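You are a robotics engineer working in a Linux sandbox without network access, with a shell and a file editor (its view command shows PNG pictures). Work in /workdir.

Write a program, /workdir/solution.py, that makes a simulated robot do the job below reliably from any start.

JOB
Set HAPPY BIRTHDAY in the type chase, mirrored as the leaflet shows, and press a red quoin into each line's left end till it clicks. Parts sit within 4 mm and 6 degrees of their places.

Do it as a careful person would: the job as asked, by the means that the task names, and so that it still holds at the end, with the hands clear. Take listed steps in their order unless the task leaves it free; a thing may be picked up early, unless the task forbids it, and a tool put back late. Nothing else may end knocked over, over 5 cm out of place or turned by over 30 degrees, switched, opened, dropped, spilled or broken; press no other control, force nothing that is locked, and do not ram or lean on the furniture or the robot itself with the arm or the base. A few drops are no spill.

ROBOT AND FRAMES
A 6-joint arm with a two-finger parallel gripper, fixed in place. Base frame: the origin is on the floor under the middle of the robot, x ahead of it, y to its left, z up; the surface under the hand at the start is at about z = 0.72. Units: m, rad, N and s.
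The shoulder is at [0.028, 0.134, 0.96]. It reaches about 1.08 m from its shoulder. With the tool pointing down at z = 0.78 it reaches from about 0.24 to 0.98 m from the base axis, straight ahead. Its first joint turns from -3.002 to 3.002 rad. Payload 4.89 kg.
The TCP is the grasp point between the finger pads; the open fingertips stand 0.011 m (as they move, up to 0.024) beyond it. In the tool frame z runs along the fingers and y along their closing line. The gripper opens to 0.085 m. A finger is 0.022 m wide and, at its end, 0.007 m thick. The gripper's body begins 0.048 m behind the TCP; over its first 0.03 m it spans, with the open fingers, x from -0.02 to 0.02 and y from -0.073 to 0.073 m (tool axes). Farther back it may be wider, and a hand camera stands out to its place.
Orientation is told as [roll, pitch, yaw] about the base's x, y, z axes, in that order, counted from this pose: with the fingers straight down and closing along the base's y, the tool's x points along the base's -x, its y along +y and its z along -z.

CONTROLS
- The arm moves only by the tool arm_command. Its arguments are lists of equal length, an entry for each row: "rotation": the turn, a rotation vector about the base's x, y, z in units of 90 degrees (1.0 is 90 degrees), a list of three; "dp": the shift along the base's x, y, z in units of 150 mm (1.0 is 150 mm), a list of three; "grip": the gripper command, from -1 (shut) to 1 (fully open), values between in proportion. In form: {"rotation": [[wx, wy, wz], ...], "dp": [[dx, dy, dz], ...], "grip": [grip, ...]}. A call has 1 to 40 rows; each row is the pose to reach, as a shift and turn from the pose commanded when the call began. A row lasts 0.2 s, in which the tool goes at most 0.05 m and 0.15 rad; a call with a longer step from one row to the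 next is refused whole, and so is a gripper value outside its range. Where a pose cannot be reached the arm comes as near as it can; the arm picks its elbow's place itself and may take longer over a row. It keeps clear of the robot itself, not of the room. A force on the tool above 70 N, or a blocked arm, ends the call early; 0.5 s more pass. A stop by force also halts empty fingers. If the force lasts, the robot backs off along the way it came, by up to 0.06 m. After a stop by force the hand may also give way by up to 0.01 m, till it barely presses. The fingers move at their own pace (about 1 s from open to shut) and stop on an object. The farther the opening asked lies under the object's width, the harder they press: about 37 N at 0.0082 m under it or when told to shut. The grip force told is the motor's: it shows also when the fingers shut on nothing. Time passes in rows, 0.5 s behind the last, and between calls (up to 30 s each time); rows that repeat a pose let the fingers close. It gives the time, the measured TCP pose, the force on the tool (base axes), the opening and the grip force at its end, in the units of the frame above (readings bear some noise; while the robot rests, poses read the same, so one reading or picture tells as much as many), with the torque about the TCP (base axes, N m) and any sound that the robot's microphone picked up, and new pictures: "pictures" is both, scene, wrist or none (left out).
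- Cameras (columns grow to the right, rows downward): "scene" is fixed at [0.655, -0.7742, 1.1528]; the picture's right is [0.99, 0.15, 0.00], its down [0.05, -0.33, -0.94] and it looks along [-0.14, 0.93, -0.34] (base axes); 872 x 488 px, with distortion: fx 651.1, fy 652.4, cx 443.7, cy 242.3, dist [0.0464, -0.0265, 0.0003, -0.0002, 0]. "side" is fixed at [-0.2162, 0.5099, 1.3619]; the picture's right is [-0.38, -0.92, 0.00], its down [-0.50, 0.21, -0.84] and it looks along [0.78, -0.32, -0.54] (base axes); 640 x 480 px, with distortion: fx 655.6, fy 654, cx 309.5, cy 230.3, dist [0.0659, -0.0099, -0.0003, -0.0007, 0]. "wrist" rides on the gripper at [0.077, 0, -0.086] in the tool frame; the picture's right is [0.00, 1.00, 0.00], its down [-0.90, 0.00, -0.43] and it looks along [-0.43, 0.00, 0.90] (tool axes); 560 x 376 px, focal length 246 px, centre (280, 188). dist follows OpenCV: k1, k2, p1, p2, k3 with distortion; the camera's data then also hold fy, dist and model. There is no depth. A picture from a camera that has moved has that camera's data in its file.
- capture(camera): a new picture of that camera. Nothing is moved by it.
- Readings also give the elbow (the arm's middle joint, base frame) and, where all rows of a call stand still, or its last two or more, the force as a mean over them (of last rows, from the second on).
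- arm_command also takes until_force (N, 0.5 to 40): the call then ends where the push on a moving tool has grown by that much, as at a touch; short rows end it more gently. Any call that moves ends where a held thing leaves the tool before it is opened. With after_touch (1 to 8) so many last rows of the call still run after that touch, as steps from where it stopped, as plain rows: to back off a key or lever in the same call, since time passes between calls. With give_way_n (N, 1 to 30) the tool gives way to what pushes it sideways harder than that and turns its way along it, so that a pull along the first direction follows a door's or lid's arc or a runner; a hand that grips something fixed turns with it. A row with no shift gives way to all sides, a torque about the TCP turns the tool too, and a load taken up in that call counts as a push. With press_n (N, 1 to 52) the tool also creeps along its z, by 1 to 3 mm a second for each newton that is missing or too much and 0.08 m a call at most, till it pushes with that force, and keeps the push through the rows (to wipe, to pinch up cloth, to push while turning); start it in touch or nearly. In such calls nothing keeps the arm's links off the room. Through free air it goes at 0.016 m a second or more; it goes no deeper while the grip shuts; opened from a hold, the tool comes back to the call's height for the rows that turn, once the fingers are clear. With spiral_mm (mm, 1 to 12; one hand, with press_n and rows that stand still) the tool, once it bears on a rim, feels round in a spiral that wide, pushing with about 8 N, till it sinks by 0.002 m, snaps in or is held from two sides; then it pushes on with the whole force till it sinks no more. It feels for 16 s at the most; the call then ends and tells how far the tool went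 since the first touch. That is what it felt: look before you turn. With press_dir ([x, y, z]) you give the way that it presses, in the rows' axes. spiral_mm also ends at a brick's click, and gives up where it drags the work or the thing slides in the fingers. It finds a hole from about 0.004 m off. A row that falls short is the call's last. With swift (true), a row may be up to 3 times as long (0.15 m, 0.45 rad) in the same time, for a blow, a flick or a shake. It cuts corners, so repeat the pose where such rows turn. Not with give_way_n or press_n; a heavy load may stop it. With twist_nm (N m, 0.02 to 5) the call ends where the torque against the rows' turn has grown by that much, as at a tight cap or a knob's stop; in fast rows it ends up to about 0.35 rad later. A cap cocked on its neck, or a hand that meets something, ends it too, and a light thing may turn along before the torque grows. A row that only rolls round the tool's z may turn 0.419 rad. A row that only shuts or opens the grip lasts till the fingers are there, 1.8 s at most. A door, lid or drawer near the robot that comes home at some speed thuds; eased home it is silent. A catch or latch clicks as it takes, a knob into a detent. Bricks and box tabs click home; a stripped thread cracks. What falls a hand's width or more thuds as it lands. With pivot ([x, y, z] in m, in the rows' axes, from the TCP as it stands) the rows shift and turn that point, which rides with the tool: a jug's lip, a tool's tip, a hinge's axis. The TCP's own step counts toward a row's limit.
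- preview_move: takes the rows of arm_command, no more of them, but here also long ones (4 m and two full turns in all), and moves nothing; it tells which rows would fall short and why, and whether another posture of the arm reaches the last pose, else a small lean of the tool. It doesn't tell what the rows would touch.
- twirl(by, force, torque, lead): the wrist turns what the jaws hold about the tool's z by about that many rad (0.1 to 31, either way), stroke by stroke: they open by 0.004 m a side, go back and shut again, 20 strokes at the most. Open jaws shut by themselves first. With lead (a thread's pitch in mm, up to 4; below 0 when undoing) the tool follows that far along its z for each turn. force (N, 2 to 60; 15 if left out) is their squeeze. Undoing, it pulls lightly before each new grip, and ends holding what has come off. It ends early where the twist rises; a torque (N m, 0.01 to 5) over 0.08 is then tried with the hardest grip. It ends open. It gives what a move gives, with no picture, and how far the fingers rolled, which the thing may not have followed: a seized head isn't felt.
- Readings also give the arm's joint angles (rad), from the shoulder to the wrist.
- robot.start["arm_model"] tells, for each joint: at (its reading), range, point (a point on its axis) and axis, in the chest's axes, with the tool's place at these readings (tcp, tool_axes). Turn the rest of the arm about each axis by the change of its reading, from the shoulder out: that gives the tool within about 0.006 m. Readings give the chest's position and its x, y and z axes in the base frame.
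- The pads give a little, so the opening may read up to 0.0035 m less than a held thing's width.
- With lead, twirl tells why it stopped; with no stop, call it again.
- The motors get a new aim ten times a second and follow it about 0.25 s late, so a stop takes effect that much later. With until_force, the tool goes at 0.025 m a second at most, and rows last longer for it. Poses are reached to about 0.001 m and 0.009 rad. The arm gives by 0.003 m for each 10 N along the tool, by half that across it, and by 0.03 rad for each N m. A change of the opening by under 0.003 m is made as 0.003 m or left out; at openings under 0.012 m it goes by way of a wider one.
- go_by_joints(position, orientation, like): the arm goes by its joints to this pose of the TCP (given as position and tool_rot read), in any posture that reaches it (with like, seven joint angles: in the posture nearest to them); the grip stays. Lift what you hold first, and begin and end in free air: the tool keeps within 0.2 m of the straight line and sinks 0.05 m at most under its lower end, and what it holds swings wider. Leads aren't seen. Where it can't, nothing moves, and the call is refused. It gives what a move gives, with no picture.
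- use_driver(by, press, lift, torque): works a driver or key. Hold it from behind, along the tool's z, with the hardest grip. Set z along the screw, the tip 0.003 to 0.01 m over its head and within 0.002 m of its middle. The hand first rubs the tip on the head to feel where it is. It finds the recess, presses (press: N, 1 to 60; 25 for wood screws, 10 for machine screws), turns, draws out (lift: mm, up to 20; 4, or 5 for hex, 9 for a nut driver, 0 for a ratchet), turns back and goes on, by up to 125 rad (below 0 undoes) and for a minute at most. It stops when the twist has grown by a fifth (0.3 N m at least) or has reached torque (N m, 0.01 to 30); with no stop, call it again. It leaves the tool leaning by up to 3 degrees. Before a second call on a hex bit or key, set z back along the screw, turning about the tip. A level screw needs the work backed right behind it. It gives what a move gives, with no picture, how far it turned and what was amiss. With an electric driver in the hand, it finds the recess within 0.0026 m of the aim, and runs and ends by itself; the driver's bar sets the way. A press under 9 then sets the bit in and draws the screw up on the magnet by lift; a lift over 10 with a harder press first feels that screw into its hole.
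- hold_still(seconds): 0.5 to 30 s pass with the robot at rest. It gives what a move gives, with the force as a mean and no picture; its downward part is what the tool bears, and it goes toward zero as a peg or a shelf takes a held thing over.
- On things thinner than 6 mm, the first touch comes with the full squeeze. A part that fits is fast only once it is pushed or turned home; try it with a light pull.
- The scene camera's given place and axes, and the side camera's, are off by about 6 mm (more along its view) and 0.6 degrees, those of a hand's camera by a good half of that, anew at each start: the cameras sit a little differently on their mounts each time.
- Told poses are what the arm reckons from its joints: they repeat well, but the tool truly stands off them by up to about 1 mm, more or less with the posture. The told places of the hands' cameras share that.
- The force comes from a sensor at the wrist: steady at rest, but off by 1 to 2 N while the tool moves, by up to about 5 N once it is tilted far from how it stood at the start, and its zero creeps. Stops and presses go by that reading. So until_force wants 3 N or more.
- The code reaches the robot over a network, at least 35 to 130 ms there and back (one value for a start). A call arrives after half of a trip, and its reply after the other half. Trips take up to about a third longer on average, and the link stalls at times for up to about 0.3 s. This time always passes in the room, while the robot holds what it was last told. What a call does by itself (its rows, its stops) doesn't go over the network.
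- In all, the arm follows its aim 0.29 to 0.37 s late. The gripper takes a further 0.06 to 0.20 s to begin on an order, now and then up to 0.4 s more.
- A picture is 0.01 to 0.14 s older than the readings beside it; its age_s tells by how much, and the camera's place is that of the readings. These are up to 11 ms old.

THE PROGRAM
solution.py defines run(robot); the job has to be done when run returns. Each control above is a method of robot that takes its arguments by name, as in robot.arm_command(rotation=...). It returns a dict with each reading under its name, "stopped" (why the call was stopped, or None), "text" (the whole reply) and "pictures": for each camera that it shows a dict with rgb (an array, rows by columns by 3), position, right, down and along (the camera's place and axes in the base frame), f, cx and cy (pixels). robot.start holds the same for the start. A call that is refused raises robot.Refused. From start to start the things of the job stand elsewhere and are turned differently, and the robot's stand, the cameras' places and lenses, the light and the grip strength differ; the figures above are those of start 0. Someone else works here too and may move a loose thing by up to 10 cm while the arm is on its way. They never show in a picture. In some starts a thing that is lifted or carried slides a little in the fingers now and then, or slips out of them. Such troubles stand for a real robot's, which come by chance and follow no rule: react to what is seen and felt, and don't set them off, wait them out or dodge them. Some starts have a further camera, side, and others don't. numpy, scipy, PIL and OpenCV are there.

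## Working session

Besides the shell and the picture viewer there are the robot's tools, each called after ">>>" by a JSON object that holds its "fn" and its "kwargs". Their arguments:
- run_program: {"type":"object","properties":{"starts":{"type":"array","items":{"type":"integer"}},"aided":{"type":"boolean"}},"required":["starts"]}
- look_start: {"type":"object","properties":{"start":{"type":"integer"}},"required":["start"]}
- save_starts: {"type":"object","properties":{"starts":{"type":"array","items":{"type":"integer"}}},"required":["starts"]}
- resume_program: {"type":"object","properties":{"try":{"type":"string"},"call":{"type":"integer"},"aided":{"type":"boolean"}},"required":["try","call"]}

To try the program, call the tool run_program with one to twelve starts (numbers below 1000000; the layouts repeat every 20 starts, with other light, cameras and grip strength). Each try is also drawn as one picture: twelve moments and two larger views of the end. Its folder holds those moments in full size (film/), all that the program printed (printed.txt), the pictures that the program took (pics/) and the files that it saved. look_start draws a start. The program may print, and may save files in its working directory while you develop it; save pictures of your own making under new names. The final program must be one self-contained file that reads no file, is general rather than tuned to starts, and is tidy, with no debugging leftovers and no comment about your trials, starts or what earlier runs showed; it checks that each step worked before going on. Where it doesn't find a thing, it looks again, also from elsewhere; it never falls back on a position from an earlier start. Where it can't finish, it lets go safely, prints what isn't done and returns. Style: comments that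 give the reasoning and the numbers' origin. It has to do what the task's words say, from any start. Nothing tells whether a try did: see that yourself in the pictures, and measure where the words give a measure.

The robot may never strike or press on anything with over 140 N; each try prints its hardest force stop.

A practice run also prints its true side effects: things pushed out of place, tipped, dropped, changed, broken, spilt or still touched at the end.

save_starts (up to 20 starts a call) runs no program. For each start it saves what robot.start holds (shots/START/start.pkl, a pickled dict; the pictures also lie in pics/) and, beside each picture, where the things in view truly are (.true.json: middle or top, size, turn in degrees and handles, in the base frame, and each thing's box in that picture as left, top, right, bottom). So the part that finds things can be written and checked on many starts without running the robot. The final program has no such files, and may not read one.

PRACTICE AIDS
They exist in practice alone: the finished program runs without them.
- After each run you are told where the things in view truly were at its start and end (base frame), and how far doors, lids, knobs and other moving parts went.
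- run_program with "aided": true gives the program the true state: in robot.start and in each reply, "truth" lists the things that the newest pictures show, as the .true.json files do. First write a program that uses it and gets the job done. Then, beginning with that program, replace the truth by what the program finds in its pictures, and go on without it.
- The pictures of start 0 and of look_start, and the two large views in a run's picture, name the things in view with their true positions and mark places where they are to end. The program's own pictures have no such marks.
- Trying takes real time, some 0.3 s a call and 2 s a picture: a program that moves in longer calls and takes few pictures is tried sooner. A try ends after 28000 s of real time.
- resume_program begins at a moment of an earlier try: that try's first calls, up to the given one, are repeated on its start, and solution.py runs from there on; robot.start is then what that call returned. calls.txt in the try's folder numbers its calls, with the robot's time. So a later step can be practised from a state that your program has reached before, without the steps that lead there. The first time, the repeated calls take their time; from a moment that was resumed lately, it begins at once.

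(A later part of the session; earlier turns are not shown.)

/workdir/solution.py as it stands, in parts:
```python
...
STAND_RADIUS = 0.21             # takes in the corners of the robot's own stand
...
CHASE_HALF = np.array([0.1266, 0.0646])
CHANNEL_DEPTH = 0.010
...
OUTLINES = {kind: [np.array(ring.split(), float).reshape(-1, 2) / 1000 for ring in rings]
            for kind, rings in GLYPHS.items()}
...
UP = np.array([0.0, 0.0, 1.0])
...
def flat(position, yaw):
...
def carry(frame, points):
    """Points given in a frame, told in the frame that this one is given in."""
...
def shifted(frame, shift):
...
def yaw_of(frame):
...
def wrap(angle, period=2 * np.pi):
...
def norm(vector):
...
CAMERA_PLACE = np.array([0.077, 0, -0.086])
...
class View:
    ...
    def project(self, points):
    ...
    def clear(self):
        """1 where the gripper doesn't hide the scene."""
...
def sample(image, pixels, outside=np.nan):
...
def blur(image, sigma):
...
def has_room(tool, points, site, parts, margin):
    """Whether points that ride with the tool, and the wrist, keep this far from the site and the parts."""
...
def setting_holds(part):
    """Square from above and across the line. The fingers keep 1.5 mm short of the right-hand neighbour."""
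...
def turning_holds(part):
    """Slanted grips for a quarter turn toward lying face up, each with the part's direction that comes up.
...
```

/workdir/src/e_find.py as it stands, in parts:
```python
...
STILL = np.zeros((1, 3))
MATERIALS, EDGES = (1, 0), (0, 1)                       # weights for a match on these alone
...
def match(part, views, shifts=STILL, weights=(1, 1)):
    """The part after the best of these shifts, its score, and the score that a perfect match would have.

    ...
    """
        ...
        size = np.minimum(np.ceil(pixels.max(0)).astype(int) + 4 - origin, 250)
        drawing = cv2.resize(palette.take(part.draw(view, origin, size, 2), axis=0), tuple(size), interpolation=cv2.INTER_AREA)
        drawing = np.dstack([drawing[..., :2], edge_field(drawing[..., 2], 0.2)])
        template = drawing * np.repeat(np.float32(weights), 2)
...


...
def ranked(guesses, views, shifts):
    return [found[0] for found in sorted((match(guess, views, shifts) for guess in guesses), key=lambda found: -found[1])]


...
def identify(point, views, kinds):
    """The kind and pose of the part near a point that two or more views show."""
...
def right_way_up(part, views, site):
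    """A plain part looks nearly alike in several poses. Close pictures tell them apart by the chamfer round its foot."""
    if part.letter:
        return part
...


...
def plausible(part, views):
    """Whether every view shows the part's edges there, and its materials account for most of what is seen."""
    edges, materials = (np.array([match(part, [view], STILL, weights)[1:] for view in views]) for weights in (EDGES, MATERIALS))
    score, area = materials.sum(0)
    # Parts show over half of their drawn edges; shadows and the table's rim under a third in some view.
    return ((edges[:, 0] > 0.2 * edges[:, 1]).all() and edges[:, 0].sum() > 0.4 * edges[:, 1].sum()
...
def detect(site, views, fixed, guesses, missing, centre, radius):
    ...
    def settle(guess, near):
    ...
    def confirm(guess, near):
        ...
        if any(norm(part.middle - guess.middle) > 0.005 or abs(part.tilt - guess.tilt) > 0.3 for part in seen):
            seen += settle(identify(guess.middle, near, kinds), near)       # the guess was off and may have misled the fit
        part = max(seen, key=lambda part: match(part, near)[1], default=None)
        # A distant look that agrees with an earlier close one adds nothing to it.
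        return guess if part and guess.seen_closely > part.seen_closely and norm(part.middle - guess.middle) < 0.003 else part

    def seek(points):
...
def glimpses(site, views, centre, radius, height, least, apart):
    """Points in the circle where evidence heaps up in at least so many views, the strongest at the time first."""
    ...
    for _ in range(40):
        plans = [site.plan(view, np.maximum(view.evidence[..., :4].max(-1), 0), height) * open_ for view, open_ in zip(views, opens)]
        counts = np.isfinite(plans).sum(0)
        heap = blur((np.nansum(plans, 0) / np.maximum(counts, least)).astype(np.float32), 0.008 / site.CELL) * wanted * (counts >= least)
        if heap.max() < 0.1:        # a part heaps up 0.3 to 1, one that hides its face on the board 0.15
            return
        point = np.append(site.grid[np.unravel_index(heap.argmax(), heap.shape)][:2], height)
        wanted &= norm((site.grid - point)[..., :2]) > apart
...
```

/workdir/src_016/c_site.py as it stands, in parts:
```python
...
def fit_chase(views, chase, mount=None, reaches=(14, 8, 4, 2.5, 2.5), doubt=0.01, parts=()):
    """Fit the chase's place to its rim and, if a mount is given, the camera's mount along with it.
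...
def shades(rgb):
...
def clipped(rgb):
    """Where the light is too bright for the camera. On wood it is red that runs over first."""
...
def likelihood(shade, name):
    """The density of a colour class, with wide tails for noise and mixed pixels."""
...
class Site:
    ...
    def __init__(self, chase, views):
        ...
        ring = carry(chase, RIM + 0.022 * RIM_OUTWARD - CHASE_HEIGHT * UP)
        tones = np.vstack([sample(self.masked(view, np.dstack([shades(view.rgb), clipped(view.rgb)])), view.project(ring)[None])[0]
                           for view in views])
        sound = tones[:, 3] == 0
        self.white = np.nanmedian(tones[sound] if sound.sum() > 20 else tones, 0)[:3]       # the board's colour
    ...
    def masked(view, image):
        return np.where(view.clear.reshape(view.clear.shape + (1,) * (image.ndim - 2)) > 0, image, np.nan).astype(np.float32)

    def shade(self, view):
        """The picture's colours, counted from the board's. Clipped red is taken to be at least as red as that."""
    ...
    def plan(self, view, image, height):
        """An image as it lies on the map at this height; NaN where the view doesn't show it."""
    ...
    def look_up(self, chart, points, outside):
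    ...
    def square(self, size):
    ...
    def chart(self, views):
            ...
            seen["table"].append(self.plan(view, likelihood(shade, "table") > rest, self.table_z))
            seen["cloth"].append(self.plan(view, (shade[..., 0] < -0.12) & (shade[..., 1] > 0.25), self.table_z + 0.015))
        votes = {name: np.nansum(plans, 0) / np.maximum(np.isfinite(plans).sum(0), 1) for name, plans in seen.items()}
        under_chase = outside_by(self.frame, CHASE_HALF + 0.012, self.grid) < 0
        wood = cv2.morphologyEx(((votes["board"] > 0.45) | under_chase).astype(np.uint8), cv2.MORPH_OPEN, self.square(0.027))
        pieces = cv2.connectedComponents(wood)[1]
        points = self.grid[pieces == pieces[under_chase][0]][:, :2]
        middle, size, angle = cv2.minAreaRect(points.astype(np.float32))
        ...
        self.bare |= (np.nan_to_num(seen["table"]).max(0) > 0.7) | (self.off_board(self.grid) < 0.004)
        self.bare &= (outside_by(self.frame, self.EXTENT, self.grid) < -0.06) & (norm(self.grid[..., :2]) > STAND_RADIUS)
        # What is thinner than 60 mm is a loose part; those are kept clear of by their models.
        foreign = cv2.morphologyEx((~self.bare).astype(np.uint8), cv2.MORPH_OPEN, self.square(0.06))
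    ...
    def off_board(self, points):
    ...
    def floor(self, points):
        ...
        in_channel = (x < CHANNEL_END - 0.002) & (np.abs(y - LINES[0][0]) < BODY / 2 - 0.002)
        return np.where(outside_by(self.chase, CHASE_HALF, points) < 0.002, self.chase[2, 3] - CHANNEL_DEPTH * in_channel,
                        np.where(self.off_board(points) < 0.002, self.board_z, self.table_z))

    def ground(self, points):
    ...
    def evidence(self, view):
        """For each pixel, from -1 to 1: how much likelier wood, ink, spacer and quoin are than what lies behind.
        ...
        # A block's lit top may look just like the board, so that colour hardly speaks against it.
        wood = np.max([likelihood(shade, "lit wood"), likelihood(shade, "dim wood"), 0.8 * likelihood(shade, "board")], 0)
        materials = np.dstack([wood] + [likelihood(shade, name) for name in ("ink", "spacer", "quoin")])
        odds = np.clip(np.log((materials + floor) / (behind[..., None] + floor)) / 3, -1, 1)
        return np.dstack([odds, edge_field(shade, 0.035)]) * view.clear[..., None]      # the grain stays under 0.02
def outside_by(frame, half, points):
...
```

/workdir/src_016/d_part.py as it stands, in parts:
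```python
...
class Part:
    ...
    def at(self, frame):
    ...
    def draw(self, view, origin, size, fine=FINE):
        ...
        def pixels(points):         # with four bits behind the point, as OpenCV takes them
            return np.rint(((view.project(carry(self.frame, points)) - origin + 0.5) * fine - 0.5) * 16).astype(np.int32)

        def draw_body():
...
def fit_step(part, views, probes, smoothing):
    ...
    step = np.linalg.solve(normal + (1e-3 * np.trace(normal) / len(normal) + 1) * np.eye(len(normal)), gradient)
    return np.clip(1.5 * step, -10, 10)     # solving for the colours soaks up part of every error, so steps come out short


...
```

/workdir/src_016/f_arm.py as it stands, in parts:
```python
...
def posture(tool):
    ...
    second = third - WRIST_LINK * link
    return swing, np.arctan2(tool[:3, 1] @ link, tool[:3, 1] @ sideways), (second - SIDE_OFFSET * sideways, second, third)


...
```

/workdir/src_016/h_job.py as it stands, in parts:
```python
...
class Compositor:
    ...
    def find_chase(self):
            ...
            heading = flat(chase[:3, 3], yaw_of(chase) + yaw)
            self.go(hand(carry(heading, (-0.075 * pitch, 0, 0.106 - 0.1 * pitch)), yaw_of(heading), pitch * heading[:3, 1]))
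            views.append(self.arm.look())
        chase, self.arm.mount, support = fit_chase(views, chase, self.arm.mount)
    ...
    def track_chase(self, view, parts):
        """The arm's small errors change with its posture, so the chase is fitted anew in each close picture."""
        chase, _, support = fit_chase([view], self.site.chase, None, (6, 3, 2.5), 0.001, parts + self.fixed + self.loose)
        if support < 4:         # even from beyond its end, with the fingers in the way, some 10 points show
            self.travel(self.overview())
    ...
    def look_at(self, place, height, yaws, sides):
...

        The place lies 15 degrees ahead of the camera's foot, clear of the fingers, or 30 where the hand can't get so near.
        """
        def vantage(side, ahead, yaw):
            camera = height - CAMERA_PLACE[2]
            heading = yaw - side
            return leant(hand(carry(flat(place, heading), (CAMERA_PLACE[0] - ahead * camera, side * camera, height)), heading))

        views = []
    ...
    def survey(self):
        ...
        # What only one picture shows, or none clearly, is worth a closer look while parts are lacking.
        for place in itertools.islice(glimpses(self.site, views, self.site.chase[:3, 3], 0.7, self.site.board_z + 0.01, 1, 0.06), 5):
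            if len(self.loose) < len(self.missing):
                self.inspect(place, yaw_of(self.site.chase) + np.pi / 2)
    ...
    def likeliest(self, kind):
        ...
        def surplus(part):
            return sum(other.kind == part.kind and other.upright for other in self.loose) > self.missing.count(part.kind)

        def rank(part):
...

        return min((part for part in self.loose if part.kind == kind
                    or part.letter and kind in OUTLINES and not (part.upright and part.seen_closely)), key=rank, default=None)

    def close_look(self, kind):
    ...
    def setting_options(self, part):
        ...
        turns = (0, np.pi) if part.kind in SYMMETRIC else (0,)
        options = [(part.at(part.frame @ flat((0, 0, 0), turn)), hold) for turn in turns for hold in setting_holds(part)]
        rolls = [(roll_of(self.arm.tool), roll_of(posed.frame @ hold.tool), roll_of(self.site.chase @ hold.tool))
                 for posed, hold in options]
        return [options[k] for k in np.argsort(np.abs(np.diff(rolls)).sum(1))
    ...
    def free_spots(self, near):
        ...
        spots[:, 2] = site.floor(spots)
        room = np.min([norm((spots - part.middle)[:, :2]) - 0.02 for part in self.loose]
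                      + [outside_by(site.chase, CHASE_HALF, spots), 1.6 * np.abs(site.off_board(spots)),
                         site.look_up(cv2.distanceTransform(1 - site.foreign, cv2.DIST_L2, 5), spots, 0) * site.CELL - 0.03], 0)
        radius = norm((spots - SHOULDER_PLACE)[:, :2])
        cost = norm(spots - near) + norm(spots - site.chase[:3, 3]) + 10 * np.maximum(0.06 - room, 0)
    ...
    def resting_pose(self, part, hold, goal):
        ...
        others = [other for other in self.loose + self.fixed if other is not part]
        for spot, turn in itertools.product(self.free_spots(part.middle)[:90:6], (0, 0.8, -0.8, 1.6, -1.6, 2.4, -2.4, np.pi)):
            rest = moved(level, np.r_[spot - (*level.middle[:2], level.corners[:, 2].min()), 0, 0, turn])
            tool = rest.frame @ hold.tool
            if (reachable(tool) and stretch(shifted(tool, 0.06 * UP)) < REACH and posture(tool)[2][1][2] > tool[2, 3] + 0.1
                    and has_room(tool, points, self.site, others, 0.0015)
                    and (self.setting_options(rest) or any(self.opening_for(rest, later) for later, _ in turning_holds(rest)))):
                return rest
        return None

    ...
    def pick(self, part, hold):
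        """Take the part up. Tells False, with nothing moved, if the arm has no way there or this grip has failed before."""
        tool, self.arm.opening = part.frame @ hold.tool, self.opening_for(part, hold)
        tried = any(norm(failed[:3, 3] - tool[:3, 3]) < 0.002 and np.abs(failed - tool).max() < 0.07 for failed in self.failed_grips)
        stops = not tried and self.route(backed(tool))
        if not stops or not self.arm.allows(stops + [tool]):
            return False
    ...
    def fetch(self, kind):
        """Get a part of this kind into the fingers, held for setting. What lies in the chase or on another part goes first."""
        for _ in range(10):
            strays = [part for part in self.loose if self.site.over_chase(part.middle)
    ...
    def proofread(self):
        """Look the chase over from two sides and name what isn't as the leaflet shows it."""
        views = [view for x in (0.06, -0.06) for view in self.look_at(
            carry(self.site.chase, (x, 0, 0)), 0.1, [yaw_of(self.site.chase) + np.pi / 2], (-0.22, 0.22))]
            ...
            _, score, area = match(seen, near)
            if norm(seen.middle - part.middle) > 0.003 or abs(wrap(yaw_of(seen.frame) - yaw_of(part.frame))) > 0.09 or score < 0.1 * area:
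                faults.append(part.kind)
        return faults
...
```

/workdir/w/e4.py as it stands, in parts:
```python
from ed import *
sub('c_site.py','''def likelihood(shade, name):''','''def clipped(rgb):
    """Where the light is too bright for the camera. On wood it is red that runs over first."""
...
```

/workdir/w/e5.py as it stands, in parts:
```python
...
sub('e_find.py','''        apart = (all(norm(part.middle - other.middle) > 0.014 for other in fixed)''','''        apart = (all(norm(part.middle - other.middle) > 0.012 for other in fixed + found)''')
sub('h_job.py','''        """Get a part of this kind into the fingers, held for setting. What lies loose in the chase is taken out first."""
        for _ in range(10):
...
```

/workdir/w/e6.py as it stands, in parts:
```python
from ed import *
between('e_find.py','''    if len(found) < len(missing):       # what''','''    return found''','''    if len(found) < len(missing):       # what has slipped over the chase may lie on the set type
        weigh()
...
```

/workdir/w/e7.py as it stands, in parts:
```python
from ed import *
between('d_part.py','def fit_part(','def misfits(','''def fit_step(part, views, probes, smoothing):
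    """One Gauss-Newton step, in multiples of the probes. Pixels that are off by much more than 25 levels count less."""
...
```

```bash
cd /workdir/w && cat ../src/*.py > /tmp/before.py && python - <<'E'
from ed import *
c='c_site.py'
sub(c,'''        tones = np.vstack([sample(self.masked(view, np.dstack([shades(view.rgb), clipped(view.rgb)])), view.project(ring)[None])[0]
                           for view in views])
''','''        tones = np.vstack([sample(self.masked(view, np.dstack([shades(view.rgb), clipped(view.rgb)])),
                                  view.project(ring)[None])[0] for view in views])
''')
sub(c,'''        return np.where(view.clear.reshape(view.clear.shape + (1,) * (image.ndim - 2)) > 0, image, np.nan).astype(np.float32)
''','''        clear = view.clear.reshape(view.clear.shape + (1,) * (image.ndim - 2))
        return np.where(clear > 0, image, np.nan).astype(np.float32)
''')
sub(c,'''            seen["cloth"].append(self.plan(view, (shade[..., 0] < -0.12) & (shade[..., 1] > 0.25), self.table_z + 0.015))
''','''            cloth = (shade[..., 0] < -0.12) & (shade[..., 1] > 0.25)
            seen["cloth"].append(self.plan(view, cloth, self.table_z + 0.015))
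''')
sub(c,'''        wood = cv2.morphologyEx(((votes["board"] > 0.45) | under_chase).astype(np.uint8), cv2.MORPH_OPEN, self.square(0.027))
        pieces = cv2.connectedComponents(wood)[1]
''','''        wood = ((votes["board"] > 0.45) | under_chase).astype(np.uint8)
        pieces = cv2.connectedComponents(cv2.morphologyEx(wood, cv2.MORPH_OPEN, self.square(0.027)))[1]
''')
sub(c,'''        self.bare &= (outside_by(self.frame, self.EXTENT, self.grid) < -0.06) & (norm(self.grid[..., :2]) > STAND_RADIUS)
''','''        self.bare &= outside_by(self.frame, self.EXTENT, self.grid) < -0.06
        self.bare &= norm(self.grid[..., :2]) > STAND_RADIUS
''')
sub(c,'''        return np.where(outside_by(self.chase, CHASE_HALF, points) < 0.002, self.chase[2, 3] - CHANNEL_DEPTH * in_channel,
                        np.where(self.off_board(points) < 0.002, self.board_z, self.table_z))
''','''        return np.select([outside_by(self.chase, CHASE_HALF, points) < 0.002, self.off_board(points) < 0.002],
                         [self.chase[2, 3] - CHANNEL_DEPTH * in_channel, self.board_z], self.table_z)
''')
sub(c,'''        wood = np.max([likelihood(shade, "lit wood"), likelihood(shade, "dim wood"), 0.8 * likelihood(shade, "board")], 0)
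''','''        wood = np.max([likelihood(shade, "lit wood"), likelihood(shade, "dim wood"),
                       0.8 * likelihood(shade, "board")], 0)
''')
d='d_part.py'
sub(d,'''            return np.rint(((view.project(carry(self.frame, points)) - origin + 0.5) * fine - 0.5) * 16).astype(np.int32)
''','''            on_canvas = (view.project(carry(self.frame, points)) - origin + 0.5) * fine - 0.5
            return np.rint(16 * on_canvas).astype(np.int32)
''')
sub(d,'''    return np.clip(1.5 * step, -10, 10)     # solving for the colours soaks up part of every error, so steps come out short
''','''    return np.clip(1.5 * step, -10, 10)     # steps come out short, as the colours soak up part of every error
''')
e='e_find.py'
sub(e,'''        drawing = cv2.resize(palette.take(part.draw(view, origin, size, 2), axis=0), tuple(size), interpolation=cv2.INTER_AREA)
''','''        drawing = palette.take(part.draw(view, origin, size, 2), axis=0)
        drawing = cv2.resize(drawing, tuple(size), interpolation=cv2.INTER_AREA)
''')
sub(e,'''    return [found[0] for found in sorted((match(guess, views, shifts) for guess in guesses), key=lambda found: -found[1])]
''','''    matches = sorted((match(guess, views, shifts) for guess in guesses), key=lambda found: -found[1])
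    return [part for part, _, _ in matches]
''')
sub(e,'''    """A plain part looks nearly alike in several poses. Close pictures tell them apart by the chamfer round its foot."""
''','''    """A plain part looks nearly alike in several poses. Close pictures tell them apart by its chamfered foot."""
''')
sub(e,'''    edges, materials = (np.array([match(part, [view], STILL, weights)[1:] for view in views]) for weights in (EDGES, MATERIALS))
''','''    edges, materials = (np.array([match(part, [view], STILL, weights)[1:] for view in views])
                        for weights in (EDGES, MATERIALS))
''')
sub(e,'''            seen += settle(identify(guess.middle, near, kinds), near)       # the guess was off and may have misled the fit
''','''            seen += settle(identify(guess.middle, near, kinds), near)       # a guess that is off may mislead the fit
''')
sub(e,'''        return guess if part and guess.seen_closely > part.seen_closely and norm(part.middle - guess.middle) < 0.003 else part
''','''        if part and guess.seen_closely > part.seen_closely and norm(part.middle - guess.middle) < 0.003:
            return guess
        return part
''')
sub(e,'''        plans = [site.plan(view, np.maximum(view.evidence[..., :4].max(-1), 0), height) * open_ for view, open_ in zip(views, opens)]
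        counts = np.isfinite(plans).sum(0)
        heap = blur((np.nansum(plans, 0) / np.maximum(counts, least)).astype(np.float32), 0.008 / site.CELL) * wanted * (counts >= least)
''','''        plans = [site.plan(view, np.maximum(view.evidence[..., :4].max(-1), 0), height) * open_
                 for view, open_ in zip(views, opens)]
        counts = np.isfinite(plans).sum(0)
        mean = (np.nansum(plans, 0) / np.maximum(counts, least)).astype(np.float32)
        heap = blur(mean, 0.008 / site.CELL) * wanted * (counts >= least)
''')
sub('f_arm.py','''    return swing, np.arctan2(tool[:3, 1] @ link, tool[:3, 1] @ sideways), (second - SIDE_OFFSET * sideways, second, third)
''','''    roll = np.arctan2(tool[:3, 1] @ link, tool[:3, 1] @ sideways)
    return swing, roll, (second - SIDE_OFFSET * sideways, second, third)
''')
h='h_job.py'
sub(h,'''            self.go(hand(carry(heading, (-0.075 * pitch, 0, 0.106 - 0.1 * pitch)), yaw_of(heading), pitch * heading[:3, 1]))
''','''            place = carry(heading, (-0.075 * pitch, 0, 0.106 - 0.1 * pitch))
            self.go(hand(place, yaw_of(heading), pitch * heading[:3, 1]))
''')
sub(h,'''        chase, _, support = fit_chase([view], self.site.chase, None, (6, 3, 2.5), 0.001, parts + self.fixed + self.loose)
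''','''        in_the_way = parts + self.fixed + self.loose
        chase, _, support = fit_chase([view], self.site.chase, None, (6, 3, 2.5), 0.001, in_the_way)
''')
sub(h,'''        The place lies 15 degrees ahead of the camera's foot, clear of the fingers, or 30 where the hand can't get so near.
''','''        The place lies 15 degrees ahead of the camera's foot, clear of the fingers, or 30 where the hand
        can't get so near.
''')
sub(h,'''            return leant(hand(carry(flat(place, heading), (CAMERA_PLACE[0] - ahead * camera, side * camera, height)), heading))
''','''            offset = (CAMERA_PLACE[0] - ahead * camera, side * camera, height)
            return leant(hand(carry(flat(place, heading), offset), heading))
''')
sub(h,'''        for place in itertools.islice(glimpses(self.site, views, self.site.chase[:3, 3], 0.7, self.site.board_z + 0.01, 1, 0.06), 5):
''','''        hints = glimpses(self.site, views, self.site.chase[:3, 3], 0.7, self.site.board_z + 0.01, 1, 0.06)
        for place in itertools.islice(hints, 5):
''')
sub(h,'''            return sum(other.kind == part.kind and other.upright for other in self.loose) > self.missing.count(part.kind)
''','''            alike = [other for other in self.loose if other.kind == part.kind and other.upright]
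            return len(alike) > self.missing.count(part.kind)
''')
sub(h,'''        return min((part for part in self.loose if part.kind == kind
                    or part.letter and kind in OUTLINES and not (part.upright and part.seen_closely)), key=rank, default=None)
''','''        def may_be(part):
            return part.kind == kind or part.letter and kind in OUTLINES and not (part.upright and part.seen_closely)

        return min(filter(may_be, self.loose), key=rank, default=None)
''')
sub(h,'''        options = [(part.at(part.frame @ flat((0, 0, 0), turn)), hold) for turn in turns for hold in setting_holds(part)]
''','''        options = [(part.at(part.frame @ flat((0, 0, 0), turn)), hold)
                   for turn in turns for hold in setting_holds(part)]
''')
sub(h,'''        room = np.min([norm((spots - part.middle)[:, :2]) - 0.02 for part in self.loose]
                      + [outside_by(site.chase, CHASE_HALF, spots), 1.6 * np.abs(site.off_board(spots)),
                         site.look_up(cv2.distanceTransform(1 - site.foreign, cv2.DIST_L2, 5), spots, 0) * site.CELL - 0.03], 0)
''','''        from_obstacles = site.look_up(cv2.distanceTransform(1 - site.foreign, cv2.DIST_L2, 5), spots, 0) * site.CELL
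        room = np.min([outside_by(site.chase, CHASE_HALF, spots), 1.6 * np.abs(site.off_board(spots)),
                       from_obstacles - 0.03] + [norm((spots - part.middle)[:, :2]) - 0.02 for part in self.loose], 0)
''')
sub(h,'''        for spot, turn in itertools.product(self.free_spots(part.middle)[:90:6], (0, 0.8, -0.8, 1.6, -1.6, 2.4, -2.4, np.pi)):
''','''        spots = self.free_spots(part.middle)[:90:6]
        for spot, turn in itertools.product(spots, (0, 0.8, -0.8, 1.6, -1.6, 2.4, -2.4, np.pi)):
''')
sub(h,'''            if (reachable(tool) and stretch(shifted(tool, 0.06 * UP)) < REACH and posture(tool)[2][1][2] > tool[2, 3] + 0.1
                    and has_room(tool, points, self.site, others, 0.0015)
                    and (self.setting_options(rest) or any(self.opening_for(rest, later) for later, _ in turning_holds(rest)))):
                return rest
''','''            wrist_high = posture(tool)[2][1][2] > tool[2, 3] + 0.1
            if (reachable(tool) and stretch(shifted(tool, 0.06 * UP)) < REACH and wrist_high
                    and has_room(tool, points, self.site, others, 0.0015)
                    and (self.setting_options(rest)
                         or any(self.opening_for(rest, later) for later, _ in turning_holds(rest)))):
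                return rest
''')
sub(h,'''        """Take the part up. Tells False, with nothing moved, if the arm has no way there or this grip has failed before."""
''','''        """Take the part up. Tells False, with nothing moved, if there is no way there or the grip has failed once."""
''')
sub(h,'''        tried = any(norm(failed[:3, 3] - tool[:3, 3]) < 0.002 and np.abs(failed - tool).max() < 0.07 for failed in self.failed_grips)
''','''        tried = any(norm(failed[:3, 3] - tool[:3, 3]) < 0.002 and np.abs(failed - tool).max() < 0.07
                    for failed in self.failed_grips)
''')
sub(h,'''        """Get a part of this kind into the fingers, held for setting. What lies in the chase or on another part goes first."""
''','''        """Get a part of this kind into a grip for setting. What lies in the chase or on another part is moved first."""
''')
sub(h,'''            if norm(seen.middle - part.middle) > 0.003 or abs(wrap(yaw_of(seen.frame) - yaw_of(part.frame))) > 0.09 or score < 0.1 * area:
''','''            turn = abs(wrap(yaw_of(seen.frame) - yaw_of(part.frame)))
            if norm(seen.middle - part.middle) > 0.003 or turn > 0.09 or score < 0.1 * area:    # within the task's limits
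''')
sub(h,'''score < 0.1 * area:    # within the task's limits
''','''score < 0.1 * area:
''')
sub(h,'''        """Look the chase over from two sides and name what isn't as the leaflet shows it."""
''','''        """Look the chase over from two sides and name what is off, by a little less than the task's limits."""
''')
E
awk 'length>120{print FILENAME": "FNR": "length}' ../src/*.py; cat dev.py stress.py; cd .. && sh w/build.sh stress; python -m pyflakes solution.py 2>&1 | head
```

```text
import pickle, time, traceback, sys
_run = run
class _Rec:
    def __init__(s, robot):
        s.r = robot; s.start = robot.start; s.Refused = robot.Refused; s.log = []; s.n = 0; s.clock = 0; s.t0 = time.time(); s.troubles = 0
        s.log.append(('start', {}, s.slim(robot.start)))
    def slim(s, r):
        r = dict(r); r.pop('truth', None)
        r['pictures'] = {k: {a: b for a, b in p.items() if a != 'rgb'} for k, p in r.get('pictures', {}).items()}
        return r
    def __getattr__(s, name):
        def f(**k):
            if time.time() - s.t0 > 9000 or s.clock > 3600 or s.troubles > 60: raise RuntimeError('dev budget')
            r = getattr(s.r, name)(**k); s.n += 1; s.clock = r.get('clock', s.clock); s.log.append((name, k, s.slim(r))); return r
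        return f
def run(robot):
    rec = _Rec(robot); t = time.time(); c = time.process_time(); lines = []
    def dbg(*a): lines.append('%d %.0fs ' % (rec.n, rec.clock) + ' '.join(str(x) for x in a))
    def pr(*a): "Not done" in str(a[0]) and dbg(traceback.format_exc()); dbg('PRINT', *a); rec.troubles += 1; ("Not done" in lines[-1] or "HAPPY" in lines[-1]) and sys.stdout.write(lines[-1][:140] + "\n")
    globals()['print'] = pr
    def mm(x): return np.round(np.asarray(x) * 1000, 1).tolist()
    def desc(p): return None if p is None else '%s%s yaw%.0f tilt%.0f%s' % (p.kind, np.round(p.middle * 1000).astype(int).tolist(), np.degrees(yaw_of(p.frame)), np.degrees(p.tilt), '*' * bool(p.seen_closely))
    def hook(cls, name, show):
        f = getattr(cls, name)
        def g(s, *a, **k):
            r = f(s, *a, **k); dbg(name, show(s, a, r)); return r
        setattr(cls, name, g)
    C = Compositor
    hook(C, 'find_chase', lambda s, a, r: (mm(s.site.chase[:3, 3]), round(yaw_of(s.site.chase), 3), mm(s.arm.mount)))
    hook(C, 'survey', lambda s, a, r: (len(s.loose), [desc(p) for p in s.loose]))
    hook(C, 'look_again', lambda s, a, r: (desc(a[0]), desc(r)))
    hook(C, 'inspect', lambda s, a, r: (len(s.loose), len(s.missing)))
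    hook(C, 'pick', lambda s, a, r: (r, desc(a[0]), mm(a[1].tool[:3, 3]), mm(s.arm.width)))
    hook(C, 'put_down', lambda s, a, r: desc(a[0]))
    rel = lambda s: mm(carry(np.linalg.inv(s.site.chase), (s.arm.tool @ np.linalg.inv(s.held[1].tool))[:3, 3]))
    hook(C, 'seat', lambda s, a, r: (mm(a[:2]), rel(s)))
    hook(C, 'slide', lambda s, a, r: rel(s))
    hook(C, 'leave', lambda s, a, r: (r.kind, mm(r.frame[:2, 3] - a), round(np.degrees(yaw_of(r.frame)), 1)))
    hook(C, 'set_quoin', lambda s, a, r: (s.arm.heard, mm(s.line_end(a[0]))))
    hook(C, 'track_chase', lambda s, a, r: (mm(s.site.chase[:2, 3]), round(np.degrees(yaw_of(s.site.chase)), 2), mm(carry(np.linalg.inv(s.held[0].at(s.arm.tool @ np.linalg.inv(s.held[1].tool)).frame), a[1][0].middle)[0]) if s.held else '', round(np.degrees(a[1][0].tilt), 1)))
    try: _run(rec)
    except Exception:
        dbg(traceback.format_exc()); sys.stdout.write(traceback.format_exc()[-600:])
    dbg('real %.0f cpu %.0f' % (time.time() - t, time.process_time() - c))
    open('dbg.txt', 'w').write('\n'.join(lines) + '\n'); pickle.dump(rec.log, open('log.pkl', 'wb'))
import random
_plain = _Rec.__getattr__
_state = {'kind': None, 'armed': False, 'drops': {}}
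_pick = Compositor.pick
def _pick2(s, part, hold):
    r = _pick(s, part, hold)
    if r:
        n = _state['drops'].get(part.kind, 0)
        _state['kind'] = part.kind; _state['armed'] = n < (3 if not part.letter else 1) and _rng.random() < (0.4 if part.letter else 0.7)
    return r
Compositor.pick = _pick2
def _getattr(s, name):
    f = _plain(s, name)
    if name != 'arm_command': return f
    def g(**k):
        n = len(k['dp']); far = np.hypot(*k['dp'][-1][:2]) * 0.15
        if _state['armed'] and len(k) == 3 and far > 0.04:
            _state['armed'] = False; _state['drops'][_state['kind']] = _state['drops'].get(_state['kind'], 0) + 1
            at = _rng.randrange(0, max(1, n - 2)); shut = k['grip'][0]
            k = {a: list(b) + [b[-1]] * 4 for a, b in k.items()}
            for i in range(at, at + 4): k['grip'][i] = min(1, shut + 0.022 / 0.0425)
            f(**k); return f(rotation=[[0, 0, 0]] * 3, dp=[[0, 0, 0]] * 3, grip=[shut] * 3)
        return f(**k)
    return g
_Rec.__getattr__ = _getattr
_run2 = run
def run(robot):
    global _rng
    _rng = random.Random(float(robot.start['pictures']['scene']['f']))
    _run2(robot)
1798 solution.py
python3.13: No module named pyflakes
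```

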